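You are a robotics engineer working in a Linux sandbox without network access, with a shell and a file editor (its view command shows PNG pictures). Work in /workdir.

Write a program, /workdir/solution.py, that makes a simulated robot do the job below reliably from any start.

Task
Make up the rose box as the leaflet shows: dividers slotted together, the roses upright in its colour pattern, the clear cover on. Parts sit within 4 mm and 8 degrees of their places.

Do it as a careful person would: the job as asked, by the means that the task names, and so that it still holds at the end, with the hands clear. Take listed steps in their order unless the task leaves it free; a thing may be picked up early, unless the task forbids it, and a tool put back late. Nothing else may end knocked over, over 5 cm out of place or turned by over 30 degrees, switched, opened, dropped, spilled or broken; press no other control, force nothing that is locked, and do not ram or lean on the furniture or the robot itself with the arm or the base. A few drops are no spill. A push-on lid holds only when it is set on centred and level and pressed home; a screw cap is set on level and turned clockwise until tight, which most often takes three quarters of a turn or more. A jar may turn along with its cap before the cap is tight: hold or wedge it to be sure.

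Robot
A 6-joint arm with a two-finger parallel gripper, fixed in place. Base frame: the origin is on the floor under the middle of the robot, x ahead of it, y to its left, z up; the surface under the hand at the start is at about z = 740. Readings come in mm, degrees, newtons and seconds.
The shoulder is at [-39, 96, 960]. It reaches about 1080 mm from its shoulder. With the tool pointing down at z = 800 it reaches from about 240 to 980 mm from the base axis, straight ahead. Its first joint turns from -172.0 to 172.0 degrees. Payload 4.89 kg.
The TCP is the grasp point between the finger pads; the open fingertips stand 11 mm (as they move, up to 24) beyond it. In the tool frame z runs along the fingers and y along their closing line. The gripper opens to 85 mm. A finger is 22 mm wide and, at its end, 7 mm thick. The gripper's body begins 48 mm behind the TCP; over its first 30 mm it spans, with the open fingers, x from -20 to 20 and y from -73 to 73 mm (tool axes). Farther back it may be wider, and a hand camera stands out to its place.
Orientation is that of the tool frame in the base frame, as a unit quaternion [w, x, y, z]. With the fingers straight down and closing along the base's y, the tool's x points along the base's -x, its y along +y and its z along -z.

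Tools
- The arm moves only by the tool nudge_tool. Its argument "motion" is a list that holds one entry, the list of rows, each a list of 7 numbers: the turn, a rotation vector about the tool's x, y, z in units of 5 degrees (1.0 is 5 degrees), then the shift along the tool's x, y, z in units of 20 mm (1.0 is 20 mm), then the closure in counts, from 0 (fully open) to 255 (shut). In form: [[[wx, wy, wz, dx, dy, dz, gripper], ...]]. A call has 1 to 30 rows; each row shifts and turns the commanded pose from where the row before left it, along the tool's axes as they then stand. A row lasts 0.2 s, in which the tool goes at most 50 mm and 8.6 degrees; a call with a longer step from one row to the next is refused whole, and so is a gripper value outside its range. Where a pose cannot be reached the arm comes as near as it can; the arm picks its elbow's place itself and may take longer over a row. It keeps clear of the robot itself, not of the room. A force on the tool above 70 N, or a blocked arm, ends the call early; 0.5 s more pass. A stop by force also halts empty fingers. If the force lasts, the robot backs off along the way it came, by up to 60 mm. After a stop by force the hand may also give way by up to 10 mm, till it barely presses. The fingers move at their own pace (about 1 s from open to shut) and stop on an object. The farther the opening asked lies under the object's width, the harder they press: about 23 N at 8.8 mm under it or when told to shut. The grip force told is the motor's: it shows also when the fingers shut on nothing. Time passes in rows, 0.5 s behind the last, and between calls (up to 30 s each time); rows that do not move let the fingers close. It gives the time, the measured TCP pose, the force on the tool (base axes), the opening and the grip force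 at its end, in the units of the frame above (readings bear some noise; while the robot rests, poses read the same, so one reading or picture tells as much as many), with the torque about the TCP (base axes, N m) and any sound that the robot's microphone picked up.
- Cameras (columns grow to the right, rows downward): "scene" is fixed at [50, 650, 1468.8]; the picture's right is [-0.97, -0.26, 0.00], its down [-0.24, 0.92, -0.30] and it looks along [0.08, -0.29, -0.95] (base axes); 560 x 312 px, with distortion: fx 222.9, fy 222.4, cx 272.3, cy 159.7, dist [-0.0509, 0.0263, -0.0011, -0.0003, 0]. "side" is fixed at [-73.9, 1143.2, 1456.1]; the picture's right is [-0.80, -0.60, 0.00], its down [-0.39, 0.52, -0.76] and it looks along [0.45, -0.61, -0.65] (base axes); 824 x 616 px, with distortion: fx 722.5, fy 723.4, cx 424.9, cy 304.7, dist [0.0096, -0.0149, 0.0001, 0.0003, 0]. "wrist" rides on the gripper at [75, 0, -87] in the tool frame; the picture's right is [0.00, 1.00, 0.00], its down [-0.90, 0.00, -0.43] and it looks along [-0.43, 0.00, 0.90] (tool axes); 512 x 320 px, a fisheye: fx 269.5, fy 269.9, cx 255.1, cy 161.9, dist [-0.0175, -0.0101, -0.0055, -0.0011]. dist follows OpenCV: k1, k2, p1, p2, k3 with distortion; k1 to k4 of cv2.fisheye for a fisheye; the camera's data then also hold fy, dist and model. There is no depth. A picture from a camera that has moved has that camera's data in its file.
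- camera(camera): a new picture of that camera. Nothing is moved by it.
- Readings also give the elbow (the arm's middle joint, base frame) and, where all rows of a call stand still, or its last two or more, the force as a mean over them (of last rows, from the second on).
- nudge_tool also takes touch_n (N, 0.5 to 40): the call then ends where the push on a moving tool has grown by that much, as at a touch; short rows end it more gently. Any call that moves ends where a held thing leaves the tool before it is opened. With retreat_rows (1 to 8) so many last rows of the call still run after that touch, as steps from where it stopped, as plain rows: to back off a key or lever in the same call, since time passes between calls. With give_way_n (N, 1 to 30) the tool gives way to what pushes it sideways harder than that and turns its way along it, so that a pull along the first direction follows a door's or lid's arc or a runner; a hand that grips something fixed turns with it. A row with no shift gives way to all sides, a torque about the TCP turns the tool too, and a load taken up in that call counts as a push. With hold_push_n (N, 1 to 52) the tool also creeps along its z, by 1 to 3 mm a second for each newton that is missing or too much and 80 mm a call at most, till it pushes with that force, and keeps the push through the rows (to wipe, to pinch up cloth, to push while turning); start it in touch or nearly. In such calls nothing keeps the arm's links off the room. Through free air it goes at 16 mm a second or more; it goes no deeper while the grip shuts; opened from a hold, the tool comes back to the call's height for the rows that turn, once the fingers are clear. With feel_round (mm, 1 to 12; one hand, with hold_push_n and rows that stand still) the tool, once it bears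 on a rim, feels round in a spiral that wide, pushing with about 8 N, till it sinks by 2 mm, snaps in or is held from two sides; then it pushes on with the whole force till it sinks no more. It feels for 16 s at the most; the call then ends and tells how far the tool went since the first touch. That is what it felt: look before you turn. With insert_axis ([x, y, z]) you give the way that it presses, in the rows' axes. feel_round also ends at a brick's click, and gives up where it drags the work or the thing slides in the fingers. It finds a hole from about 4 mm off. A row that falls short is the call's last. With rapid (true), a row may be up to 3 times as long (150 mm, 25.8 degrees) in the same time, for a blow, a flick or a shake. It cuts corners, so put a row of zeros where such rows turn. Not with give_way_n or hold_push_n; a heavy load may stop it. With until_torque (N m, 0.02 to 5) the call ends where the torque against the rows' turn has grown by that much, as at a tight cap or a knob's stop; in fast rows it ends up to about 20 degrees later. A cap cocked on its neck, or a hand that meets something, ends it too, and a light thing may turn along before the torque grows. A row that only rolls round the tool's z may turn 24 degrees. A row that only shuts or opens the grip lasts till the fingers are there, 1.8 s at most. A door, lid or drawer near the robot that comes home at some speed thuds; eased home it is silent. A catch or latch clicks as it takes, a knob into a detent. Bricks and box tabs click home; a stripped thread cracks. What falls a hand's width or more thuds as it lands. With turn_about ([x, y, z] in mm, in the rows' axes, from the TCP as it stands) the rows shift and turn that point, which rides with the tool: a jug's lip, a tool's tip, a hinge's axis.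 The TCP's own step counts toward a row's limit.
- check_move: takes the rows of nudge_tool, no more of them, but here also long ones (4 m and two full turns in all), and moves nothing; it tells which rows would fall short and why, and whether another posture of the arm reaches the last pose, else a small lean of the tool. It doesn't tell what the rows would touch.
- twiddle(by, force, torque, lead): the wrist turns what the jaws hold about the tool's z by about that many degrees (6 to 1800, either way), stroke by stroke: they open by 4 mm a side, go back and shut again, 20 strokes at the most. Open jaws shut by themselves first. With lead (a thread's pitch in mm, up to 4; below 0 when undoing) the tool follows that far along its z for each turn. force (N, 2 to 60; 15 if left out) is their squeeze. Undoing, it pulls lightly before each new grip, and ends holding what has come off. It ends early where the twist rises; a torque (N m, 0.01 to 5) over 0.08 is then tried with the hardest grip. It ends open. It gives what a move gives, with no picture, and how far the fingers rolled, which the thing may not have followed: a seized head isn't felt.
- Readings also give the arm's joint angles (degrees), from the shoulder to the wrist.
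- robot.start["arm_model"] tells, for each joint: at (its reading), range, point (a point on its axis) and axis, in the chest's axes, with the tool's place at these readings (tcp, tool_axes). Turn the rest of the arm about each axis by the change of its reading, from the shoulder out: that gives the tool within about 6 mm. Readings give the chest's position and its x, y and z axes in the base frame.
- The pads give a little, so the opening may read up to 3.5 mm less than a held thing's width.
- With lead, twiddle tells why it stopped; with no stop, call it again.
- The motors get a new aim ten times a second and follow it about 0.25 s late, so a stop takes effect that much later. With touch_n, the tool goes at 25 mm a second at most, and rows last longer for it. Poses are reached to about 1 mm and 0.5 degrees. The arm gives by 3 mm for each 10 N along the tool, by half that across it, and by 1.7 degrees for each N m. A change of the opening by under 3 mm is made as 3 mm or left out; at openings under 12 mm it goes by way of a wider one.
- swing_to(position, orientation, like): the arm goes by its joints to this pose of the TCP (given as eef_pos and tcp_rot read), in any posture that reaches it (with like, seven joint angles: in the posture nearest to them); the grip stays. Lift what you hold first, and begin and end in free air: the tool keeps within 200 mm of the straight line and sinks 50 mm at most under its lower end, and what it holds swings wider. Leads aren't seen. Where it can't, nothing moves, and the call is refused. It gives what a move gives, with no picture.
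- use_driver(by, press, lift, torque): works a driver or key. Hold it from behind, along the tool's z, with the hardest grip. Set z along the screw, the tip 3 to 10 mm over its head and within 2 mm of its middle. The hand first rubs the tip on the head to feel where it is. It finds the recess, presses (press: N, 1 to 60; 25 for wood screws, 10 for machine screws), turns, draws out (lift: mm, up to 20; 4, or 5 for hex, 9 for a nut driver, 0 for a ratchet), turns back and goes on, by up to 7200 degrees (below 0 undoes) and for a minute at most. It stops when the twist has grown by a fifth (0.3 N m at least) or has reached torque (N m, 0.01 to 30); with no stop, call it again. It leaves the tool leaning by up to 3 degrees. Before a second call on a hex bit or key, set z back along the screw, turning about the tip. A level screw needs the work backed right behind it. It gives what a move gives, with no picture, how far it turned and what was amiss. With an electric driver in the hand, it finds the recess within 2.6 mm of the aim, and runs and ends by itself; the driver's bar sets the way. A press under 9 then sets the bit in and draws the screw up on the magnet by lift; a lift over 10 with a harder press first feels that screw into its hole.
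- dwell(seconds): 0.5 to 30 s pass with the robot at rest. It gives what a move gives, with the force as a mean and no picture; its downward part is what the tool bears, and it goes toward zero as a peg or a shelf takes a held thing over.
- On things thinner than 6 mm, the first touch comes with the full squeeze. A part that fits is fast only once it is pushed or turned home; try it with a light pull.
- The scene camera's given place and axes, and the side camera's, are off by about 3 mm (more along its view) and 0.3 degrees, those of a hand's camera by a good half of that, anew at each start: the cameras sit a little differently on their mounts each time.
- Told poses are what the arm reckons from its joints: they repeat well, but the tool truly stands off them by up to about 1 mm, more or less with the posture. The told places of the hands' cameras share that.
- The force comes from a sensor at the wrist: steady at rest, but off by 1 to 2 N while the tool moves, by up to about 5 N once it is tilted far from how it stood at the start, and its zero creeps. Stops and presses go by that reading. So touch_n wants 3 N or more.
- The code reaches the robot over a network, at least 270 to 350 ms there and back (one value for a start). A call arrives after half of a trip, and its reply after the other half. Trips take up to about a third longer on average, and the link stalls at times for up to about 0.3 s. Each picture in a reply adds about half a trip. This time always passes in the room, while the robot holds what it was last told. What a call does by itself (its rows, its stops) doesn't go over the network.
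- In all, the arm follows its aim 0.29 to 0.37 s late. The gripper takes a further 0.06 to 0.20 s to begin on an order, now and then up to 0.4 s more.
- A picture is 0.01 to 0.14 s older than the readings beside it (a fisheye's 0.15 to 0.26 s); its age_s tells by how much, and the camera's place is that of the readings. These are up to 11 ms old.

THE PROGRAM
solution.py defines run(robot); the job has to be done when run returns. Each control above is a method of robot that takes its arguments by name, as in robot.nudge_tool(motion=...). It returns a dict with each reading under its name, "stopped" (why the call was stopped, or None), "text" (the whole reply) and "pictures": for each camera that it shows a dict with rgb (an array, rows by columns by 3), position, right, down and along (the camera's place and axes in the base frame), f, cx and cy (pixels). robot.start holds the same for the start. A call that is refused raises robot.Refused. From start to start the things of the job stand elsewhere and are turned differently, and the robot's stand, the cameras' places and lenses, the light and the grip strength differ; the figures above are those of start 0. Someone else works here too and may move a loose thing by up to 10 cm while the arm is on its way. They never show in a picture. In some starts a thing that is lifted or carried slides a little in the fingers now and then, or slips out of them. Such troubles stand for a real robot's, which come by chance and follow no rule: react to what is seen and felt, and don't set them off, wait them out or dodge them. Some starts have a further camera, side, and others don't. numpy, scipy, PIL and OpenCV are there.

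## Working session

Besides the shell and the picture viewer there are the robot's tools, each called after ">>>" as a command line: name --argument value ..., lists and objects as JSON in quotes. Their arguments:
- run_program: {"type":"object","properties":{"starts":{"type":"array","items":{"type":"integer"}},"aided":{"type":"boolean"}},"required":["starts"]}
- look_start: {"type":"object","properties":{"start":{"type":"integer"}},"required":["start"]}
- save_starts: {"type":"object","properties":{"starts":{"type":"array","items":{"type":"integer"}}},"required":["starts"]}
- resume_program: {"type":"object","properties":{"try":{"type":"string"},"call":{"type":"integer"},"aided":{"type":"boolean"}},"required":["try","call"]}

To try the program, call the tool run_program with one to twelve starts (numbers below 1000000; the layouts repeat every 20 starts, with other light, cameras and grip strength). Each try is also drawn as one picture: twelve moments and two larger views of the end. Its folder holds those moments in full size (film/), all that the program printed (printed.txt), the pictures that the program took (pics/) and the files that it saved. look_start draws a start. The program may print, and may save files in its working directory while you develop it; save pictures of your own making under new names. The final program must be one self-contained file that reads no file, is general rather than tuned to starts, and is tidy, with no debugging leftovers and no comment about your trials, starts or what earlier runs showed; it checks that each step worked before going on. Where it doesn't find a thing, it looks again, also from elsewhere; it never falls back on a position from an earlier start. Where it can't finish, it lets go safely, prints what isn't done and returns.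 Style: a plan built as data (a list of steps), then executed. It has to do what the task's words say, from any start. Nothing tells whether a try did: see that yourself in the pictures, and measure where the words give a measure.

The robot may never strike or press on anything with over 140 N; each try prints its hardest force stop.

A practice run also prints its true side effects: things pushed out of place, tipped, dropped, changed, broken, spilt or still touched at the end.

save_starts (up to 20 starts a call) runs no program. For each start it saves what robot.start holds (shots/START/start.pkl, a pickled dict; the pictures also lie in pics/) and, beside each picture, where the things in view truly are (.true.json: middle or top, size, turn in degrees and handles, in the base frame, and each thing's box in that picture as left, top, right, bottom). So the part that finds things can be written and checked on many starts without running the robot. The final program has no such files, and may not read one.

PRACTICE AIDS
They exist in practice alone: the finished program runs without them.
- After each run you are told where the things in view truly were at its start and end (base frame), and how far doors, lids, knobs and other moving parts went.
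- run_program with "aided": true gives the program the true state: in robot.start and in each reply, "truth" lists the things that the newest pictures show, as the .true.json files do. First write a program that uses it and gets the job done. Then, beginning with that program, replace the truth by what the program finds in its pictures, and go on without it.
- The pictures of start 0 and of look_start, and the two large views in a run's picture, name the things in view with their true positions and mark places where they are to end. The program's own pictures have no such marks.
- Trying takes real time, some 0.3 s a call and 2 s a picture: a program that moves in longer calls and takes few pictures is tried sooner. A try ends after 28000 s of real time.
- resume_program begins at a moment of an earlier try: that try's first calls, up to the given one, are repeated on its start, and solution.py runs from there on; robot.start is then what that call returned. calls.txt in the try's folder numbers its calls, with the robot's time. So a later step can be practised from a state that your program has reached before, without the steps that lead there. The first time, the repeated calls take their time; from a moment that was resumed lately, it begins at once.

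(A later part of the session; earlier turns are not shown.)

```bash
cd /workdir && cat src/1_core.py
```

```text
"""Make up the rose gift box: slot the dividers in, set the roses, put the cover on.

Lengths are in mm, angles in degrees, forces in N, all in the base frame.
"""
from collections import Counter, namedtuple
from functools import cache, cached_property
from operator import itemgetter

import cv2
import numpy as np
from scipy.ndimage import gaussian_filter1d
from scipy.optimize import least_squares
from scipy.spatial.transform import Rotation

# The work place.
TABLE = 740.0
MAT = TABLE + 9
FLOOR = MAT + 5                 # the inside of the box, and the ledge that bears the cover
RIM = MAT + 43
TRAVEL = 900.0                  # the TCP clears everything here, also with a part in the hand
COVER_TRAVEL = 925.0            # the held cover clears the roses
SURVEY = 960.0
BACK, FRONT = -185.0, 195.0     # across the box: how far the parts may lie from it
LEAFLET, LEAFLET_SLOPE = -221.0, 0.35   # where its foot stands, and how it leans back

# Sizes of the parts.
PITCH = 58.0                    # of the cells
RIM_HALF = (117.0, 88.0)        # middle lines of the box's walls
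WALL = 2.0
LONG, SHORT = 231.0, 173.0
DIVIDER_HEIGHT, DIVIDER_THICKNESS = 34.0, 3.0
SLOT_DEPTH = {LONG: 28.0, SHORT: 17.0}      # of the guides in the box, and of the notches
NOTCHES = {LONG: ((-PITCH, 0, PITCH), 1), SHORT: ((-PITCH / 2, PITCH / 2), -1)}     # along it; up or down
HEAD_HEIGHT, HEAD_RADIUS = 40.0, 21.5
CUP_HEIGHT, CUP_RADII, LYING_TILT = 25.0, (15.5, 18.5), 81.0
COVER_HALF, COVER_HEIGHT = (123.5, 94.2), 66.0
RIBBON, KNOT, BOW, BOW_HEIGHT = 12.0, 18.0, 74.0, 18.0

# The hand.
WIDEST = 85.0
NEAREST, SPARE = 235.0, 4.0     # the least distance from the first joint, the least reach to spare
LOWEST_WRIST = 865.0
CAMERA = np.array([75.0, 0.0, -87.0])
UP = np.array([0.0, 0.0, 1.0])


class Setback(Exception):
    """An attempt failed in a way that a new attempt may mend."""


# ---------------------------------------------------------------- geometry

def wrap(angle, period=360.0):
    return (angle + period / 2) % period - period / 2


def direction(angle):
    return np.array([np.cos(np.radians(angle)), np.sin(np.radians(angle)), 0.0])


def bearing(vector):
    return float(np.degrees(np.arctan2(vector[1], vector[0])))


def turn(axis, angle):
    return Rotation.from_rotvec(np.radians(angle) * np.asarray(axis, float)).as_matrix()


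def attitude(heading, lean=0.0):
    """Tool axes with the camera looking along `heading` and the fingers leaning that way."""
    return turn(UP, heading) @ turn([0, 1, 0], -lean) @ np.diag([-1.0, 1.0, -1.0])


def apart(a, b):
    return float(np.hypot(a[0] - b[0], a[1] - b[1]))


class Place(namedtuple("Place", "x y yaw")):
    """Where a thing stands on the table."""

    def at(self, along=0.0, across=0.0, z=0.0):
        return (np.array([self.x, self.y, z]) + along * direction(self.yaw)
                + across * direction(self.yaw + 90))

    def shifted(self, along=0.0, across=0.0, by=0.0):
        return Place(*self.at(along, across)[:2], self.yaw + by)

    def facing(self, heading):
        """The same place of a thing with two like ends, with its yaw nearest to `heading`."""
        return Place(self.x, self.y, heading + wrap(self.yaw - heading, 180))

    def local(self, points):
        offset = np.asarray(points, float)[..., :2] - [self.x, self.y]
        return offset @ np.array([direction(self.yaw)[:2], direction(self.yaw + 90)[:2]]).T

    def pose(self, z=0.0):
        return Pose(self.at(z=z), turn(UP, self.yaw))


class Pose(namedtuple("Pose", "position axes")):
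    """A pose of the tool or of a part."""

    def at(self, points):
        return self.position + np.asarray(points, float) @ self.axes.T

    def moved(self, shift):
        return Pose(self.position + shift, self.axes)

    def at_height(self, z):
        return Pose(np.array([*self.position[:2], z]), self.axes)

    def turned(self, axis, angle, about):
        rotation = turn(axis, angle)
        return Pose(about + rotation @ (self.position - about), rotation @ self.axes)

    def towards(self, other, part):
        rotation = Rotation.from_matrix(self.axes.T @ other.axes).as_rotvec()
        return Pose(self.position + part * (other.position - self.position),
                    self.axes @ Rotation.from_rotvec(part * rotation).as_matrix())

    def varied(self, values):
        """The pose shifted along and turned about its own axes, by three values each."""
        return Pose(self.at(values[:3]), self.axes @ Rotation.from_rotvec(np.radians(values[3:])).as_matrix())

    def along_with(self, start, goal):
        """Where this pose gets when another, to which it is fixed, goes from `start` to `goal`."""
        rotation = goal.axes @ start.axes.T
        return Pose(goal.position + rotation @ (self.position - start.position), rotation @ self.axes)

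    @property
    def heading(self):
        return bearing(self.axes[:, 1]) - 90

    @property
    def place(self):
        return Place(*self.position[:2], bearing(self.axes[:, 0]))

    @property
    def level(self):
        return self.place.pose(self.position[2])


def camera_pose(point, heading, lean=0.0):
    """The pose with the camera straight above `point` and the TCP at its height."""
    axes = attitude(heading, lean)
    return Pose(point - (axes @ CAMERA) * [1, 1, 0], axes)


def tip_length(opening):
    """How far the fingertips stand beyond the TCP."""
    return np.sqrt(57.5 ** 2 - (opening / 2 - 5.7) ** 2) - 33.0


def hand_blocks(opening):
    """The hand as blocks in the tool frame, each given by its x, y and z ranges."""
    tip, half = tip_length(opening), opening / 2
    blocks = [((-20, 20), (-73, 73), (-95, -48)), ((-58, 40), (-40, 40), (-200, -80)),
              ((62, 88), (-14, 14), (-110, -81)), ((88, 99), (-14, 14), (-115, -95))]
    for side in (-1, 1):
        blocks += [((-11, 11), (side * half, side * (half + 8)), (tip - 38, tip)),
                   ((-14, 14), (side * half, side * (half + 17)), (tip - 46, tip - 32)),
                   ((-20, 20), (side * (half + 2), side * (half + 33)), (-60, tip - 42))]
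    return blocks


def block_points(block, spacing):
    ranges = [np.linspace(a, b, int(np.ceil(abs(b - a) / spacing)) + 1) for a, b in block]
    return np.stack(np.meshgrid(*ranges), -1).reshape(-1, 3)


class Obstacle(namedtuple("Obstacle", "place half radius top")):
    """An upright prism: a rectangle of the given half sizes, grown by `radius`."""

    def distance(self, points):
        outside = np.maximum(np.abs(self.place.local(points)) - self.half, 0)
        return np.maximum(np.linalg.norm(outside, axis=-1) - self.radius, points[..., 2] - self.top)


class Plate(namedtuple("Plate", "pose length")):
    """A divider in any pose, whose x runs along it and whose z points to its top edge."""

    @property
    def half(self):
        return np.array([self.length, DIVIDER_THICKNESS, DIVIDER_HEIGHT]) / 2

    @property
    def block(self):
        return [(-half, half) for half in self.half]

    def distance(self, points):
        outside = np.abs((points - self.pose.position) @ self.pose.axes) - self.half
        return np.linalg.norm(np.maximum(outside, 0), axis=-1)

    @property
    def upright(self):
        """Whether it stands level on the mat or in the box."""
        (pitch, _, rise), foot = self.pose.axes[2], self.pose.position[2] - DIVIDER_HEIGHT / 2
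        return abs(pitch) < 0.04 and abs(rise) > 0.95 and MAT - 7 < foot < FLOOR + 4

    def turned_over(self):
        return self._replace(pose=self.pose.varied([0, 0, 0, 180, 0, 0]))


@cache
def hand_points(*openings):
    return np.concatenate([block_points(block, 8) for opening in openings for block in hand_blocks(opening)])


def clearances(pose, openings, obstacles):
    """The least distance from the hand, at any of the openings, to each obstacle."""
    points = pose.position + hand_points(*openings) @ pose.axes.T
    points = points[points[:, 2] < LOWEST_WRIST]
    return np.array([obstacle.distance(points).min(initial=99.0) for obstacle in obstacles])


# ---------------------------------------------------------------- the arm

class Arm:
    """Moves the tool along straight lines and keeps track of the commanded pose."""

    def __init__(self, robot, still_holds):
        self.robot, self.still_holds = robot, still_holds
        self.reading = robot.start
        self.aim = self.pose
        self.opening = WIDEST
        model = robot.start["arm_model"]
        points, axes = np.array(model["point"]), np.array(model["axis"])
        lateral = axes[1]
        self.base = np.array(robot.start["chest position"]) + points[0]
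        self.stretch = sum(np.linalg.norm(np.cross(points[b] - points[a], lateral))
                           for a, b in ((1, 3), (3, 4)))
        self.side_offset = (points[6] - points[0]) @ lateral
        self.wrist_length = abs((points[6] - points[4]) @ axes[5])
        self.hand_length = (np.array(model["tcp"]) - points[5]) @ axes[6]

    @property
    def pose(self):
        w, x, y, z = self.reading["tcp_rot"]
        return Pose(np.array(self.reading["eef_pos"], float), Rotation.from_quat([x, y, z, w]).as_matrix())

    @property
    def force(self):
        return np.array(self.reading["contact_force"], float)

    @property
    def width(self):
        return self.reading["gripper_width"]

    def outward(self, point):
        return bearing(np.asarray(point)[:2] - self.base[:2])

    def posture(self, pose):
        """The reach that is to spare at a pose, the angle of the last joint, and the height of the wrist."""
        along = pose.axes[:, 2]
        wrist = pose.position - self.hand_length * along - self.base
        radius = max(np.hypot(*wrist[:2]), self.side_offset)
        lateral = direction(bearing(wrist) - np.degrees(np.arcsin(self.side_offset / radius)) + 90)
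        link = np.cross(along, lateral)
        link /= np.linalg.norm(link)
        wrist -= self.wrist_length * link
        return (self.stretch - np.linalg.norm(np.cross(wrist, lateral)),
                np.degrees(np.arctan2(link @ pose.axes[:, 1], -link @ pose.axes[:, 0])), wrist[2] + self.base[2])

    def too_near(self, pose):
        """By how much a pose lies too near the robot's body; a slanted hand needs more room."""
        along = pose.axes[:, 2]
        flange = apart(pose.position - self.hand_length * along, self.base) - min(180 * np.hypot(*along[:2]), 60)
        return NEAREST - min(apart(pose.position, self.base), flange)

    def reaches(self, *poses):
        for pose in poses:
            spare, roll, height = self.posture(pose)
            if spare < SPARE or abs(roll) > 155 or height < LOWEST_WRIST or self.too_near(pose) > 0:
                return False
        return True

    def easier(self, point, yaw):
        """Of the two headings along a line, the one that points away from the robot."""
        outward = self.outward(point)
        return outward + wrap(yaw - outward, 180)

    def within_reach(self, pose):
        """The pose, drawn in or pushed out just so far that the arm can take it."""
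        outward = direction(self.outward(pose.position))
        pose = pose.moved(outward * max(0.0, self.too_near(pose)))
        while self.posture(pose)[0] < SPARE:
            pose = pose.moved(-2 * outward)
        return pose

    def _send(self, rows, **limits):
        motion = [[*map(float, step), round(255 * (1 - opening / WIDEST))] for *step, opening in rows]
        try:
            self.reading = self.robot.nudge_tool(motion=[motion], **limits)
        except self.robot.Refused as refusal:
            raise Setback(str(refusal)) from refusal
        if self.reading["stopped"]:
            self.aim = self.pose
        return self.reading["stopped"]

    def _path(self, start, goal, stride):
        """Poses on the straight way to the goal, turning the way that the last joint allows."""
        spin = wrap(goal.heading - start.heading)
        if abs(self.posture(start)[1] - spin - self.posture(goal)[1]) > 180:
            spin -= 360 * np.sign(spin)
        tilt = Rotation.from_matrix(start.axes.T @ turn(UP, -spin) @ goal.axes).as_rotvec()
        shift = goal.position - start.position
        angle = abs(spin) + np.degrees(np.linalg.norm(tilt))
        count = int(np.ceil(max(np.linalg.norm(shift) / stride, angle / 8, 1)))
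        between = [Pose(start.position + shift * part,
                        turn(UP, spin * part) @ start.axes @ Rotation.from_rotvec(tilt * part).as_matrix())
                   for part in np.arange(1, count) / count]
        return [*map(self.within_reach, between), goal]

    def _follow(self, poses, touch):
        """Run through the poses, and tell whether a touch ended that."""
        alarms = 0
        while poses:
            batch = poses[:30]
            rows = [[*np.degrees(Rotation.from_matrix(a.axes.T @ b.axes).as_rotvec()) / 5,
                     *a.axes.T @ (b.position - a.position) / 20, self.opening] for a, b in zip([self.aim, *batch], batch)]
            stopped = self._send(rows, **({"touch_n": touch} if touch else {}))
            if not stopped:
                self.aim, poses = batch[-1], poses[30:]
            elif touch and "as much as was asked" in stopped:
                return True
            elif "left the tool" in stopped and alarms < 3 and self.still_holds():
                alarms += 1
                poses = poses[np.argmin([np.linalg.norm(pose.at(100 * np.eye(3)) - self.aim.at(100 * np.eye(3)))
                                         for pose in batch]):]
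            else:
                raise Setback(stopped.split(";")[0])
        return False

    def move(self, goal, stride=36.0, touch=None, via=()):
        """Go to a pose in straight lines. With `touch`, stop at that force and tell whether it was met."""
        for corners in (via, ()):
            poses = []
            for start, end in zip([self.aim, *corners], [*corners, goal]):
                poses += poses[-1:] + self._path(start, end, stride)
            if self._follow(poses, touch):
                return True
            miss = np.linalg.norm(self.pose.position - goal.position)
            if miss < 3 and np.linalg.norm(self.force) < 3.5:
                self.aim = self.aim.towards(self.pose, 0.45)
            if miss < 3 or touch:
                return False
            self.aim = self.pose
            if miss > 30:
                break
        raise Setback("the arm doesn't get to its pose")

    def rise(self, z, stride=36.0):
        if self.aim.position[2] < z - 1:
            self.move(self.within_reach(self.aim.at_height(z)), stride)

    def travel(self, goal, z=TRAVEL, stride=36.0):
        """Go to a pose by way of a height at which nothing is in the way."""
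        self.move(goal, stride, via=[self.within_reach(pose.at_height(z))
                                     for pose in (self.aim, goal) if pose.position[2] < z - 1])

    def drag(self, shift, push):
        """Bear on what lies under the fingertips with the force `push`, and move by `shift`."""
        step = [0, 0, 0, *self.aim.axes.T @ shift / 200, self.opening]
        self._send([[0, 0, 0, 0, 0, 0, self.opening]] * 4 + [step] * 10, hold_push_n=push)
        self.aim = self.pose

    def set_opening(self, opening):
        self.opening = float(opening)
        self._send([[0, 0, 0, 0, 0, 0, self.opening]])

    def shut(self, opening):
        """Shut the fingers, and wait until they have come to rest."""
        self.set_opening(opening)
        for _ in range(4):
            if not self._send([[0, 0, 0, 0, 0, 0, self.opening]] * 6):
                return


# ---------------------------------------------------------------- pictures

class View:
    """A picture with its camera. `mount` corrects the camera's shift and turn in its own axes."""

    def __init__(self, picture, mount=np.zeros(6), pose=None, opening=WIDEST, tint=1.0):
        self.pose, self.opening = pose, opening
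        self.rgb = np.float32(np.asarray(picture["rgb"]) / tint)
        u, _, vt = np.linalg.svd(np.array([picture[k] for k in ("right", "down", "along")], float))
        self.told = np.array(picture["position"], float), u @ vt
        self.focal = np.array([picture["f"], picture.get("fy", picture["f"])])
        self.centre = np.array([picture["cx"], picture["cy"]])
        self.fisheye = picture.get("model") == "fisheye"
        self.dist = np.array(picture.get("dist", np.zeros(5)), float)
        self.remount(mount)

    def remount(self, mount):
        position, axes = self.told
        self.position = position + mount[:3] @ axes
        self.axes = Rotation.from_rotvec(np.radians(mount[3:])).as_matrix() @ axes

    def project(self, points):
        """Pixels of points; those behind or far beside the camera come to lie off the picture."""
        q = (np.asarray(points, float) - self.position) @ self.axes.T
        radius = np.hypot(q[..., 0], q[..., 1]) + 1e-9
        angle = np.arctan2(radius, q[..., 2])
        seen = angle < 1.12
        angle, k = np.minimum(angle, 1.12), self.dist
        if self.fisheye:
            bent = angle * np.polyval([*k[::-1], 1], angle ** 2)
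            flat = q[..., :2] * (bent / radius)[..., None]
        else:
            x, y = np.moveaxis(q[..., :2] * (np.tan(angle) / radius)[..., None], -1, 0)
            r2 = x * x + y * y
            gain = np.polyval([k[4], k[1], k[0], 1], r2)
            flat = np.stack([x * gain + 2 * k[2] * x * y + k[3] * (r2 + 2 * x * x),
                             y * gain + k[2] * (r2 + 2 * y * y) + 2 * k[3] * x * y], -1)
        return np.where(seen[..., None], flat * self.focal + self.centre, -1000.0)

    def sights(self, pixels):
        """Unit rays of a fisheye's pixels, in the camera's axes."""
        flat = (np.asarray(pixels, float) - self.centre) / self.focal
        bent = np.linalg.norm(flat, axis=-1) + 1e-9
        angle = bent
        for _ in range(8):
            angle = bent / np.polyval([*self.dist[::-1], 1], angle ** 2)
        return np.concatenate([flat * (np.sin(angle) / bent)[..., None], np.cos(angle)[..., None]], -1)

    def on_level(self, pixels, z):
        rays = self.sights(pixels) @ self.axes
        return self.position + rays * ((z - self.position[2]) / rays[..., 2])[..., None]

    def sample(self, image, points):
        return sample(image, self.project(points))

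    def outline(self, pose, *blocks):
        """1 where the picture would show the blocks, given in the frame of a pose."""
        mask = np.zeros(self.rgb.shape[:2], np.float32)
        for block in blocks:
            pixels = self.project(pose.at(block_points(block, 20)))
            pixels = pixels[pixels[:, 0] > -999]
            if len(pixels):
                cv2.fillConvexPoly(mask, cv2.convexHull(np.int32(np.round(pixels))), 1)
        return mask

    @cached_property
    def clear(self):
        """1 where the picture shows the room, 0 where the hand may hide it."""
        blocks = hand_blocks(self.opening)[4:] if self.pose else ()
        return 1 - cv2.dilate(self.outline(self.pose, *blocks), np.ones((7, 7)))


def sample(image, pixels):
    """The image's values at any array of pixels; zero off the picture."""
    pixels = np.asarray(pixels, np.float32)
    flat = pixels.reshape(-1, 2)
    rows = np.pad(flat, ((0, -len(flat) % 512), (0, 0))).reshape(-1, 512, 2)
    values = cv2.remap(np.asarray(image, np.float32), rows[..., 0], rows[..., 1], cv2.INTER_LINEAR)
    return values.reshape(-1, *image.shape[2:])[:len(flat)].reshape(pixels.shape[:-1] + image.shape[2:])


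def blurred(image, sigma):
    return cv2.GaussianBlur(np.asarray(image, np.float32), (0, 0), sigma)


class Grid:
    """A level square of sample points, for views from above."""

    def __init__(self, centre, half, cell):
        self.cell = cell
        steps = np.arange(-half, half + cell / 2, cell)
        self.xy = np.stack(np.meshgrid(centre[0] + steps, centre[1] + steps), -1)

    def at(self, z):
        return np.dstack([self.xy, np.full(self.xy.shape[:2], z)])

    def stencil(self, half, yaw):
        """Coordinates along and across `yaw` on a small square of cells."""
        steps = np.arange(-int(half / self.cell), int(half / self.cell) + 1) * self.cell
        return np.moveaxis(Place(0, 0, yaw).local(np.stack(np.meshgrid(steps, steps), -1)), -1, 0)

    def best_match(self, image, half, shape, yaws):
        """The place where the mean of an image under `shape(along, across)` is greatest."""
        best = (-np.inf, None)
        for yaw in yaws:
            kernel = shape(*self.stencil(half, yaw)).astype(np.float32)
            score = cv2.filter2D(image, -1, kernel / kernel[kernel > 0].sum(), borderType=cv2.BORDER_CONSTANT)
            best = max(best, (float(score.max()), Place(*self.xy.reshape(-1, 2)[score.argmax()], yaw)),
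                       key=lambda match: match[0])
        return best


Band = namedtuple("Band", "start end normal", defaults=[UP])


def trace_band(view, image, band, width, leeway):
    """Pixels on the middle line of a bright band that runs about where `band` says."""
    length = np.linalg.norm(band.end - band.start)
    along = (band.end - band.start) / length
    points = np.linspace(band.start, band.end, max(2, int(length / 4)))
    pixels = view.project(points)
    tangents, sides = (view.project(points + step) - pixels for step in (along, np.cross(band.normal, along)))
    found = []
    for pixel, tangent, side in zip(pixels, tangents, sides):
        if not 0 < np.linalg.norm(tangent) < 20:
            continue
        tangent = tangent / np.linalg.norm(tangent)
        normal = np.array([-tangent[1], tangent[0]])
        scale = min(abs(side @ normal), 20)
        half, reach = max(width * scale / 2, 1.1), max(leeway * max(scale, 1.0), 1.5)
        offsets = np.arange(-(reach + half + 2), reach + half + 2, 0.25)
        patch = pixel + offsets[None, :, None] * normal + np.arange(-2, 3)[:, None, None] * tangent
        inside = ((patch > 0) & (patch < np.array(image.shape[::-1]) - 1)).all((0, 2))
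        profile = sample(image, patch).mean(0)
        slope = gaussian_filter1d(profile, 2.4, order=1) * 4 * (gaussian_filter1d(inside * 1.0, 2.4) > 0.99)
        middles = np.arange(-reach, reach, 0.05)
        rising, falling = np.interp(middles - half, offsets, slope), -np.interp(middles + half, offsets, slope)
        strength = np.sqrt(np.maximum(rising, 0) * np.maximum(falling, 0))
        best = strength.argmax()
        if 0 < best < len(middles) - 1 and strength[best] > 0.03 * (np.interp(middles[best], offsets, profile) + 20):
            found.append(pixel + middles[best] * normal)
    return np.reshape(found, (-1, 2))


def fit_bands(views, images, lines, guess, width, leeways, spread, before=None):
    """Fit the parameters of `lines(parameters)` to the bands that the views show.

    `spread` tells how far each parameter may stray from the guess, and `before` is called
    with the parameters ahead of each use of the views. Gives the parameters and the number
    of points that bear out each line.
    """
    guess = parameters = np.array(guess, float)

    def misses(values):
        if before:
            before(values)
        segments, errors = lines(values), []
        for view, index, sights in traces:
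            normal = np.cross(segments[index].start - view.position, segments[index].end - view.position)
            errors.append(view.focal[0] * sights @ view.axes @ normal / np.linalg.norm(normal))
        return errors

    for leeway in leeways:
        traces = [(view, index, view.sights(trace_band(view, image, segment, width, leeway)))
                  for view, image in zip(views, images) for index, segment in enumerate(lines(parameters))]
        for scale in (leeway, 0.4):
            parameters = least_squares(lambda values: np.concatenate([*misses(values), 0.4 * (values - guess) / spread]),
                                       parameters, loss="cauchy", f_scale=scale).x
        errors = misses(parameters)
    support = np.zeros(len(lines(parameters)), int)
    for (_, index, _), error in zip(traces, errors):
        support[index] += np.sum(np.abs(error) < max(1.0, width / 5))
    return parameters, support


def patches(block, spacing):
    """The middles of small patches strewn over the faces of a block, and their areas as vectors along the normals."""
    low, high = np.array(block, float).T
    found = []
    for axis in range(3):
        sides = np.delete(high - low, axis)
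        count = int(np.prod(np.maximum(np.round(sides / spacing), 1)))
        steps = np.arange(count) + 0.5
        parts = np.stack([steps / count, steps * 0.618034 % 1], 1)
        levels = np.unique(block[axis])
        area = np.tile(np.prod(sides) / count / len(levels) * np.eye(3)[axis], (count, 1))
        found += [np.stack([np.insert(np.delete(low, axis) + parts * sides, axis, level, 1), area], 1)
                  for level in levels if sides.all()]
    return np.concatenate(found)


def agreement(views, votes, shape, positions, axes):
    """For each pose of a shape, the votes that its outline collects in the views, and the pixels that it covers."""
    points, areas = (np.einsum("nij,pj->npi", axes, shape[:, index]) for index in range(2))
    points, collected, covered = points + positions[:, None], 0.0, 0.0
    for view, vote in zip(views, votes):
        rays = points - view.position
        pixels = view.focal[0] ** 2 * np.abs(np.sum(rays * areas, -1)) / np.linalg.norm(rays, axis=-1) ** 3
        found = view.sample(vote, points)
        collected, covered = collected + np.sum(pixels * found, 1), covered + np.sum(pixels * np.abs(found), 1)
    return collected, covered


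def match_shape(views, votes, shape, guess, spread, rounds=14, count=400):
    """The pose near a guess at which a shape collects the most votes, with those votes and their share.

    The votes are pictures with 1 where the shape may be, -1 where it is not and 0 where nothing is known.
    """
    generator = np.random.default_rng(0)
    mean, covariance = np.zeros(6), np.diag(np.square(spread, dtype=float))
    for _ in range(rounds):
        tries = generator.multivariate_normal(mean, covariance, count)
        collected, _ = agreement(views, votes, shape, guess.at(tries[:, :3]),
                                 guess.axes @ Rotation.from_rotvec(np.radians(tries[:, 3:])).as_matrix())
        best = tries[np.argsort(-collected)[:15 + count // 25]]
        covariance = 0.25 * covariance + 0.75 * (best - mean).T @ (best - mean) / len(best)
        mean = best.mean(0)
    pose = guess.varied(mean)
    collected, covered = agreement(views, votes, shape, pose.position[None], pose.axes[None])
    return pose, collected[0], collected[0] / (covered[0] + 1)
```

```bash
cd /workdir && cat src/2_see.py
```

```text
# ---------------------------------------------------------------- colours

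def channels(view, sigma=0.8):
    return np.moveaxis(blurred(view.rgb, sigma) + 4, -1, 0)


def is_blue(view):
    r, g, b = channels(view)
    return (b > 1.4 * r) & (b > 1.1 * g) & (b > 30)


def is_mat(view):
    r, g, b = channels(view, 1.2)
    return (g > 1.22 * r) & (g > 1.04 * b) & (b > 0.6 * g)


def is_cream(view):
    r, g, b = channels(view)
    mat = is_mat(view)
    return (r > 1.05 * b) & (r > g) & (r < 1.3 * g) & (b > 0.62 * g) & (g > 1.45 * np.median(g[mat] if mat.any() else g))


def is_grey(view):
    r, g, b = channels(view, 1.2)
    return (np.abs(r / g - 0.97) < 0.11) & (np.abs(b / g - 1.02) < 0.09) & (g > 35)


def is_cup(view):
    r, g, b = channels(view)
    return (g > 1.4 * r) & (g > 2 * b)


def is_petal(view, colour):
    """White petals, or else red and pink ones alike."""
    r, g, b = channels(view)
    if colour == "white":
        return (r > 1.07 * b + 2) & (r > 0.98 * g) & (r < 1.3 * g + 3) & (b > 0.58 * g) & (g > 25)
    return (r > np.minimum(1.5 * g, g + 50)) & (r > 1.15 * b) & (b > 0.9 * g - 3) & (r > 18)


def is_ground(view):
    return is_mat(view) | is_grey(view) | is_blue(view)


def is_yellow(view):
    r, g, b = channels(view)
    return (g > 1.75 * b) & (r > g) & (r < 1.75 * g) & (g > 35)


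def measure_tint(views):
    """The colour cast of the hand's camera, from the grey table top."""
    grey = np.median(np.concatenate([view.rgb[is_grey(view)] for view in views]), 0)
    return grey / grey.mean()


def yellowness(view):
    r, g, b = np.moveaxis(view.rgb, -1, 0)
    return np.maximum(np.minimum(r, 1.25 * g) - b - 10, 0)


# ---------------------------------------------------------------- the box

def rim_lines(box):
    a, b = RIM_HALF
    return ([Band(box.at(6 - a, s * b, RIM), box.at(a - 6, s * b, RIM)) for s in (-1, 1)]
            + [Band(box.at(s * a, 6 - b, RIM), box.at(s * a, b - 6, RIM)) for s in (-1, 1)])


def spot_box(views, centre):
    """Roughly where blue patches of the box's size lie within green, the likeliest first."""
    grid, found = Grid(centre, 1100, 6), []
    for view in views:
        points = grid.at((MAT + RIM) / 2)
        blue = cv2.morphologyEx(np.uint8(view.sample(is_blue(view), points) > 0.5), cv2.MORPH_OPEN, np.ones((3, 3)))
        green = view.sample(is_mat(view), points)
        count, labels, stats, _ = cv2.connectedComponentsWithStats(blue)
        for label in range(1, count):
            share = stats[label, cv2.CC_STAT_AREA] * grid.cell ** 2 / (4 * RIM_HALF[0] * RIM_HALF[1])
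            if 0.2 < share < 2.5:
                patch = np.uint8(labels == label)
                ring = cv2.dilate(patch, np.ones((13, 13))) > patch
                found.append((green[ring].mean() * min(share, 1), grid.xy[patch > 0].mean(0)))
    return [point for score, point in sorted(found, key=lambda entry: -entry[0]) if score > 0.04]


def search_box(view, centre):
    """The box's place from its bright rim, anywhere near a point."""
    grid = Grid(centre, 300, 2.0)
    light = view.rgb.mean(2)
    ridge = cv2.morphologyEx(blurred(light, 0.6), cv2.MORPH_TOPHAT, np.ones((5, 5))) / (light + 20)
    ridge = np.minimum(ridge, 0.15) * is_blue(view)
    ridge = blurred(view.sample(ridge, grid.at(RIM)), 1.2)

    def outline(along, across):
        return np.abs(np.maximum(np.abs(along) - RIM_HALF[0], np.abs(across) - RIM_HALF[1])) < 1.5

    return grid.best_match(ridge, 150, outline, np.arange(0, 180, 2.0))[1]


def fit_box(view, guess, walls=3):
    """The box's place near a guess, or None where the view doesn't show so many walls there."""
    values, support = fit_bands([view], [view.rgb.mean(2)], lambda v: rim_lines(Place(*v)), guess, WALL,
                                (5, 2, 1.2), [20, 20, 10])
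    if min(support[:2].max(), support[2:].max()) >= 4 * walls and np.sum(support >= 8) >= walls:
        return Place(*values)
    return None


def fit_mount(views, guess):
    """The box's place together with the error of the hand's camera on its mount, or None."""
    def remount(values):
        for view in views:
            view.remount(values[3:])

    values, support = fit_bands(views, [view.rgb.mean(2) for view in views], lambda v: rim_lines(Place(*v[:3])),
                                [*guess, *np.zeros(6)], WALL, (6, 2.5, 1.2), [30, 30, 10, 2, 2, 2, 0.1, 0.1, 0.1], remount)
    return (Place(*values[:3]), values[3:]) if np.sort(support)[1] >= 12 * len(views) else None


# ---------------------------------------------------------------- the dividers

Blob = namedtuple("Blob", "place length width")


def spot_dividers(view):
    """Long, cream patches on the mat: single upright dividers, or several that hide each other."""
    grid, found = Grid(view.position, 400, 1.0), []
    points = grid.at(MAT + DIVIDER_HEIGHT)
    along, across = grid.stencil(6, view.pose.heading)
    cream = np.uint8(view.sample(is_cream(view) * view.clear, points) > 0.5)
    cream = cv2.morphologyEx(cream, cv2.MORPH_CLOSE, np.uint8((np.abs(across) < 0.75) & (np.abs(along) < 6.1)))
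    green = view.sample(is_mat(view), points)
    count, labels, stats, _ = cv2.connectedComponentsWithStats(cream)
    for label in np.flatnonzero(stats[1:, cv2.CC_STAT_AREA] > 200) + 1:
        patch = np.uint8(labels == label)
        (x, y), sizes, yaw = cv2.minAreaRect(np.float32(grid.xy[patch > 0]))
        ring = cv2.dilate(patch, np.ones((61, 61))) > patch
        if 90 < max(sizes) < LONG + 40 and min(sizes) < 160 and green[ring].mean() > 0.08:
            found.append(Blob(Place(x, y, yaw if sizes[0] > sizes[1] else yaw + 90), max(sizes), min(sizes)))
    return found


def fit_top_edge(view, guess, top, reach, leeway):
    """The line of a divider's top edge over the stretch `reach`; its place along it is kept."""
    def lines(values):
        place = guess.shifted(0, *values)
        return [Band(place.at(reach[0], 0, top), place.at(reach[1], 0, top))]

    values, support = fit_bands([view], [view.rgb[..., 0]], lines, [0, 0], DIVIDER_THICKNESS, (leeway, 1.5), [20, 10])
    return guess.shifted(0, *values) if support[0] >= 0.5 * (reach[1] - reach[0]) / 4 else None


def edge_profile(view, place, top, steps):
    """The brightness along a divider's top edge, as a share of the usual."""
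    points = place.at(0, 0, top) + steps[:, None, None] * direction(place.yaw) \
        + np.array([-0.5, 0, 0.5])[:, None] * direction(place.yaw + 90)
    seen = view.sample(np.ones(view.rgb.shape[:2]), points).min(1) > 0.99
    profile = view.sample(view.rgb[..., 0], points).mean(1)
    return profile / max(np.percentile(profile, 80), 1), seen


def fit_near_end(view, place, length, top, leeway):
    """The divider's place from the end that points against its yaw, or None."""
    steps = np.arange(-leeway - 4, leeway + 12, 0.1) - length / 2
    profile, seen = edge_profile(view, place, top, steps)
    slope = gaussian_filter1d(profile, 5, order=1) * 10 * (gaussian_filter1d(seen * 1.0, 5) > 0.99)
    strong = np.flatnonzero(slope > max(0.7 * slope.max(), 0.08))
    if not len(strong):
        return None
    last = strong[strong > strong[-1] - 15]
    return place.shifted(steps[last[slope[last].argmax()]] + length / 2)


def board_votes(view, box, cover):
    """Above 0 where a picture shows a divider's board, below 0 where it shows the ground, 0 where it can't tell."""
    r, g, b = channels(view, 0.5)
    (u, v), height = np.add(RIM_HALF, WALL / 2), (FLOOR, RIM)
    walls = view.outline(box.pose(), *[((-u, u), sorted((s * v, s * (v - WALL))), height) for s in (-1, 1)],
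                         *[(sorted((s * u, s * (u - WALL))), (-v, v), height) for s in (-1, 1)])
    inside = view.outline(box.pose(RIM), ((-u, u), (-v, v), (0, 0))) > 0
    tan = np.where(inside, b < 1.35 * r, (r > 1.08 * b) & (r > g) & (g > 20)) & (r < 1.36 * g) & (b > 0.48 * g)
    ground, petals = (r < 1.08 * g) & ~tan & ~is_cup(view) & (walls == 0), is_petal(view, "red")
    beside_ground, beside_petals = (cv2.dilate(np.uint8(mask), np.ones((5, 5))) > 0 for mask in (ground, petals))
    fringe = tan & beside_ground & (r < 0.6 * cv2.dilate(r, np.ones((5, 5))))
    on_table = view.outline(box.pose(MAT), ((-600, 600), (BACK, FRONT), (0, 0)))
    if cover:
        on_table *= 1 - view.outline(cover.pose(MAT), [(-half, half) for half in COVER_HALF] + [(0, COVER_HEIGHT)])
    return (on_table * (tan & ~fringe & ~beside_petals) - 2 * (ground | fringe) - 0.2 * (petals & ~tan)) * view.clear


def guess_plates(worth, corner, cell, generator, count=40000):
    """The poses at which a short divider covers the most worth in a block of cells: any, then upright ones."""
    hull = np.argwhere(worth >= 3) * cell + corner
    a, b = hull[generator.integers(len(hull), size=(2, 5 * count))]
    keep = np.flatnonzero(np.abs(np.linalg.norm(a - b, axis=1) - 0.65 * SHORT) < 0.35 * SHORT)[:count]
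    probes = np.array([[x, 0, z] for x in np.linspace(-0.47, 0.47, 12) * SHORT for z in (-13, 0, 13)])
    for free in (1, 0):
        middles = (a + b)[keep] / 2 * [1, 1, free] + (1 - free) * (MAT + FLOOR + DIVIDER_HEIGHT) / 2 * UP
        along = (b - a)[keep] * [1, 1, free] + 1e-6
        normal = np.cross(generator.normal(size=along.shape) * free + UP, along)
        axes = np.stack([along, normal, np.cross(along, normal)], -1)
        axes /= np.linalg.norm(axes, axis=1, keepdims=True)
        cells = (np.round((middles + axes @ probe - corner) / cell).astype(int) for probe in probes)
        score = sum(worth[tuple(np.clip(at, 0, np.array(worth.shape) - 1).T)] for at in cells)
        for _ in range(2 if free else 4):
            best = score.argmax()
            yield Pose(middles[best], axes[best])
            score[np.linalg.norm((middles - middles[best]) @ axes[best] / [60, 9, 9], axis=1) < 1] = -999


def spot_plates(views, box, cover, known, generator):
    """The dividers in the views besides the known ones, however they lie.

    Each in turn is fitted to the board that those before it leave unexplained. One that is still
    missing then may stand hidden at the edge of a fallen one.
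    """
    boards, frame = [np.float32(board_votes(view, box, cover)) for view in views], box.pose()
    low, cell, worth = np.array([-400, BACK, TABLE]), 3.0, np.zeros((294, 127, 34), np.int16)
    cells = np.argwhere(worth == 0).astype(np.int16)

    def count(votes, test):
        """For each of the cells, the number of views whose vote passes the test."""
        votes = [cv2.dilate(vote, np.ones((3, 3))) for vote in votes]
        parts = (frame.at(low + cell * part) for part in np.array_split(cells, 30))
        return np.concatenate([sum(test(view.sample(vote, part)) for view, vote in zip(views, votes)) for part in parts])

    def unexplained(plates):
        return [np.where(sum(view.outline(plate.pose, plate.block) for plate in known + plates), np.minimum(board, 0), board)
                for view, board in zip(views, boards)]

    def fit(votes, guess, slack, rounds, free=False):
        """The merit of the best plate near a guess, and that plate; an upright one stays so unless it is free."""
        pose, total, share = match_shape(views, [blurred(vote, 0.7) for vote in votes], patches(guess.block, 9), guess.pose,
                                         [slack, 2, *((2, 12, 2) if free or not guess.upright else (0, 0, 0)), 1.5], rounds, 150)
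        possible = pose.at(block_points(guess.block, LONG))[:, 2].min() > TABLE - 2 and box.local(pose.position)[1] > BACK + 10
        return total * abs(share) * possible, guess._replace(pose=pose)

    worth.flat = -np.minimum(count(boards, lambda vote: vote < -1), 3)
    cells = cells[worth.ravel() == 0]
    u, v, z = (low + cell * cells).T
    cells = cells[(np.abs(np.maximum(np.abs(u) - RIM_HALF[0], np.abs(v) - RIM_HALF[1])) > 8) | (z > RIM - 6)]
    plates = []
    while left := Counter({LONG: 2, SHORT: 3}) - Counter(plate.length for plate in known + plates):
        votes = unexplained(plates)
        worth[tuple(cells.T)] = np.minimum(count(votes, lambda vote: vote > 0.3), 5)
        if np.sum(worth >= 3) < 100:
            break
        _, best = max((fit(votes, Plate(Pose(frame.at(guess.position), frame.axes @ guess.axes), SHORT), 8, 8)
                        for guess in guess_plates(worth, low, cell, generator)), key=itemgetter(0))
        merit, plate = max((fit(votes, best._replace(length=length), 20, 12) for length in left), key=itemgetter(0))
        note("   plate", merit, 0, plate.length, box.local(plate.pose.position), plate.pose.position[2])
        if merit < 2500:
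            break
        plates.append(plate)
    for index in [*range(len(plates))] * 2:
        _, plates[index] = fit(unexplained(plates[:index] + plates[index + 1:]), plates[index], 3, 12, free=True)
    edges = [Place(*plate.pose.at([0, 0, side * (DIVIDER_HEIGHT / 2 + 2)])[:2], plate.pose.place.yaw).pose(MAT + DIVIDER_HEIGHT / 2)
             for plate in plates if not plate.upright for side in (-1, 1)]
    hidden = [fit(boards, Plate(pose, length), 0, 0) for pose in edges for length in left
              if all(plate.distance(pose.position) > 8 for plate in plates if plate.upright)]
    note("   hidden", left, [(m, box.local(p.pose.position)) for m, p in hidden])
    plates = [right_way_up(views, plate) for plate in plates]
    return plates + [plate for merit, plate in sorted(hidden, key=itemgetter(0))[-1:] if merit > 5000]


def right_way_up(views, plate):
    """The plate with its z to the edge that belongs on top, which the notches tell where it lies rather flat."""
    places, side = NOTCHES[plate.length]
    steps = np.arange(-9, 9.5)

    def evidence(candidate):
        if abs(candidate.pose.axes[2, 2]) > 0.75:
            return candidate.pose.axes[2, 2]
        points = candidate.pose.at([[[x + step, 0, side * z] for x in places for z in (6, 9, 12)] for step in steps])
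        profile = 0.0
        for view in views:
            sight = view.position - plate.pose.position
            shown = (view.sample(view.clear, points) > 0.9).all(0)
            light = np.log(view.sample(view.rgb[..., 0], points) + 10)
            profile += (light * shown).sum(1) * (sight @ plate.pose.axes[:, 1] / (sight @ sight)) ** 2
        note("   notch", 1e4 * np.max(np.minimum(profile[:-10], profile[10:]) - profile[5:-5]))
        return np.max(np.minimum(profile[:-10], profile[10:]) - profile[5:-5])

    return max(plate, plate.turned_over(), key=evidence)


# ---------------------------------------------------------------- the roses

Rose = namedtuple("Rose", "colour head axis")


def across_sight(view, point):
    """Two unit vectors that span the plane across the line of sight to a point."""
    sight = (point - view.position) / np.linalg.norm(point - view.position)
    first = np.cross(sight, view.axes[1])
    return np.array([first, np.cross(sight, first)]) / np.linalg.norm(first)


def fit_head(view, colour, point):
    """The middle of the head seen about `point`, at the height of that point, or None."""
    petals, height = blurred(is_petal(view, colour), 0.7), point[2]
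    angles, radii = np.radians(np.arange(0, 360, 6)), np.arange(0, 34, 0.25)
    spokes = np.stack([np.cos(angles), np.sin(angles)], -1)
    for _ in range(4):
        plane = across_sight(view, point)
        points = point + radii[None, :, None] * (spokes @ plane)[:, None]
        inside = gaussian_filter1d(view.sample(petals, points), 4, axis=1) > 0.5
        ends = np.cumsum(np.where(inside, 1.0, -2.0), 1).argmax(1)
        seen = view.sample(view.clear, points)[np.arange(len(ends)), np.minimum(ends + 6, len(radii) - 1)] > 0.9
        edge = (spokes * radii[ends, None])[seen & (ends > 8) & (ends < len(radii) - 6)]
        if len(edge) < 30:
            return None
        fit = least_squares(lambda v: np.linalg.norm(edge - v[:2], axis=1) - v[2], [0, 0, HEAD_RADIUS],
                            loss="cauchy", f_scale=1.5)
        sight = point + fit.x[:2] @ plane - view.position
        point = view.position + sight * (height - view.position[2]) / sight[2]
    return point if np.sum(np.abs(fit.fun) < 3) >= 36 and 14 < fit.x[2] < 29 else None


def heart(view, image, point):
    """The mean of an image over the middle of a head at `point`."""
    disc = np.array([radius * direction(angle)[:2] for radius in (4, 9, 13) for angle in range(0, 360, 15)])
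    return view.sample(image, point + disc @ across_sight(view, point)).mean(0)


def upright_rose(view, head):
    red, green, blue = heart(view, view.rgb, head)
    return Rose("red" if green + blue < 0.22 * red else "pink" if red + blue > 2.33 * green else "white", head, UP)


def fit_in_cell(view, middle):
    """The rose that stands in the cell about `middle`, or None."""
    grid = Grid(middle, 34, 0.5)
    disc = np.float32(np.hypot(*grid.stencil(HEAD_RADIUS, 0)) < HEAD_RADIUS)
    for colour in ("white", "red"):
        petals = view.sample(is_petal(view, colour), grid.at(middle[2] + 3))
        share = cv2.filter2D(petals, -1, disc / disc.sum(), borderType=cv2.BORDER_CONSTANT)
        if share.max() > 0.94:
            return upright_rose(view, np.array([*grid.xy[share > share.max() - 0.004].mean(0), middle[2]]))
    return None


def spot_roses(view):
    """The roses that a view shows steeply from above, taken to stand upright on the mat."""
    grid, found = Grid(view.position, 260, 2.0), []
    points = grid.at(MAT + HEAD_HEIGHT)
    steep = np.linalg.norm(grid.xy - view.position[:2], axis=-1) < view.position[2] - MAT - HEAD_HEIGHT
    radius = np.hypot(*grid.stencil(34, 0))

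    def mean(image, inner, outer):
        kernel = np.float32((radius >= inner) & (radius <= outer))
        return cv2.filter2D(view.sample(image, points), -1, kernel / kernel.sum())

    framed = mean(is_ground(view) | is_cup(view), 24, 33) > 0.25 * mean(view.clear, 24, 33)
    for colour in ("white", "red"):
        petals = is_petal(view, colour) * view.clear
        merit = mean(petals, 0, 21) - mean(petals, 25, 31)
        peaks = (merit == cv2.dilate(merit, np.uint8(radius < 25))) & (merit > 0.25) & (mean(petals, 0, 9) > 0.85)
        for peak in zip(*np.nonzero(peaks & steep & framed)):
            head = fit_head(view, colour, points[peak])
            if head is not None and all(apart(head, other.head) > 15 for other in found):
                found.append(upright_rose(view, head))
    return found


def cross_sights(views, points):
    """The point nearest to the lines of sight to the given points, and how far it misses them."""
    sights = [(point - view.position) / np.linalg.norm(point - view.position) for view, point in zip(views, points)]
    normals = [np.eye(3) - np.outer(sight, sight) for sight in sights]
    point = np.linalg.solve(sum(normals), sum(normal @ view.position for normal, view in zip(normals, views)))
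    return point, max(np.linalg.norm(normal @ (point - view.position)) for normal, view in zip(normals, views))


def fit_axis(views, head):
    """The way from a rose's foot to its head, from where its green cup shows."""
    steps = np.arange(-50, 51.0)
    flat = np.stack(np.meshgrid(steps, steps), -1)
    beside_head = np.linalg.norm(flat, axis=-1) > HEAD_RADIUS + 1
    ring = np.array([direction(angle) for angle in range(0, 360, 30)])
    cup = np.concatenate([ring * radius + (z - HEAD_HEIGHT) * UP for radius, z in zip(CUP_RADII, (0, CUP_HEIGHT))])
    planes = [across_sight(view, head) for view in views]
    votes = [view.sample((1.0 * is_cup(view) - is_ground(view)) * view.clear, head + flat @ plane) * beside_head
             for view, plane in zip(views, planes)]

    def merit(rotation):
        total = 0.0
        for view, plane, vote in zip(views, planes, votes):
            sight, points = head - view.position, head + cup @ rotation.T - view.position
            outline = (points * (sight @ sight / (points @ sight))[:, None]) @ plane.T
            mask = np.zeros(vote.shape, np.uint8)
            cv2.fillConvexPoly(mask, cv2.convexHull(np.int32(np.round(outline + 50))), 1)
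            total += vote[mask > 0].sum()
        return total

    lying = head[2] < MAT + HEAD_RADIUS + 4
    tilts = [LYING_TILT] if lying else range(18, 100, 9)
    tilted = max((turn(direction(azimuth), tilt) for tilt in tilts for azimuth in range(0, 360, 5)), key=merit)
    return tilted @ UP if lying or merit(tilted) > max(merit(np.eye(3)), 0) + 150 else UP


# ---------------------------------------------------------------- the cover

BOW_BLOCK = ((-BOW / 2, BOW / 2), (-KNOT / 2, KNOT / 2), (0, BOW_HEIGHT))


@cache
def ribbon_shape():
    """The bow and the ribbon on the cover's top, from the middle of that."""
    (a, b), strip = COVER_HALF, (-RIBBON / 2, RIBBON / 2)
    blocks = [BOW_BLOCK]
    for s in (-1, 1):
        blocks += [(sorted((s * BOW / 2, s * a)), strip, (0, 0)), (strip, sorted((s * KNOT / 2, s * b)), (0, 0))]
    return np.concatenate([patches(block, 6) for block in blocks])


def ribbon_bands(cover):
    """The ribbon's four arms on the top, then its four ends on the walls."""
    x, y, z = cover.axes.T
    arms = [(s * x, BOW / 2, COVER_HALF[0]) for s in (-1, 1)] + [(s * y, KNOT / 2, COVER_HALF[1]) for s in (-1, 1)]
    return ([Band(cover.position + way * (inner + 10), cover.position + way * (outer - 6), z) for way, inner, outer in arms]
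            + [Band(cover.position + way * outer - 8 * z, cover.position + way * outer - (COVER_HEIGHT - 8) * z, way)
               for way, _, outer in arms])


def search_cover(views, centre, half):
    """The cover's place from the cross of its ribbon, or None."""
    grid = Grid(centre, half, 3.0)
    points = grid.at(MAT + COVER_HEIGHT)
    yellow = np.max([view.sample(is_yellow(view) * view.clear, points) for view in views], 0)

    def cross(along, across):
        off_arms = [np.abs(side) + 99 * (np.abs(length) > limit)
                    for length, side, limit in ((along, across, COVER_HALF[0]), (across, along, COVER_HALF[1]))]
        off = np.minimum(*off_arms)
        bow = (np.abs(along) < BOW / 2) & (np.abs(across) < KNOT / 2 + 2)
        return np.where(bow | (off < RIBBON / 2), 1.0, -0.5 * ((off > 20) & (off < 30)))

    score, place = grid.best_match(yellow, 130, cross, np.arange(0, 180, 3.0))
    return place if score > 0.3 else None


def match_cover(views, guess):
    """Roughly the pose of the cover's top about a guess, however it is tilted, or None."""
    votes = [blurred((2.0 * is_yellow(view) - 1) * view.clear, 1.5) for view in views]
    pose, _, share = match_shape(views, votes, ribbon_shape(), guess, [12, 12, 20, 10, 10, 6])
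    note("   cover match", share)
    return pose if share > 0.3 else None


def fit_cover(views, guess):
    """The pose of the middle of the cover's top, within some mm of a guess, or None."""
    images = [np.where(view.clear > view.outline(guess, BOW_BLOCK), yellowness(view), np.nan) for view in views]
    values, support = fit_bands(views, images, lambda v: ribbon_bands(guess.varied(v)), np.zeros(6), RIBBON,
                                (6, 3, 2), [4, 4, 4, 2, 2, 2])
    note("   cover fit", values, support)
    return guess.varied(values) if min(support[:2].sum(), support[2:4].sum()) >= 6 else None
```

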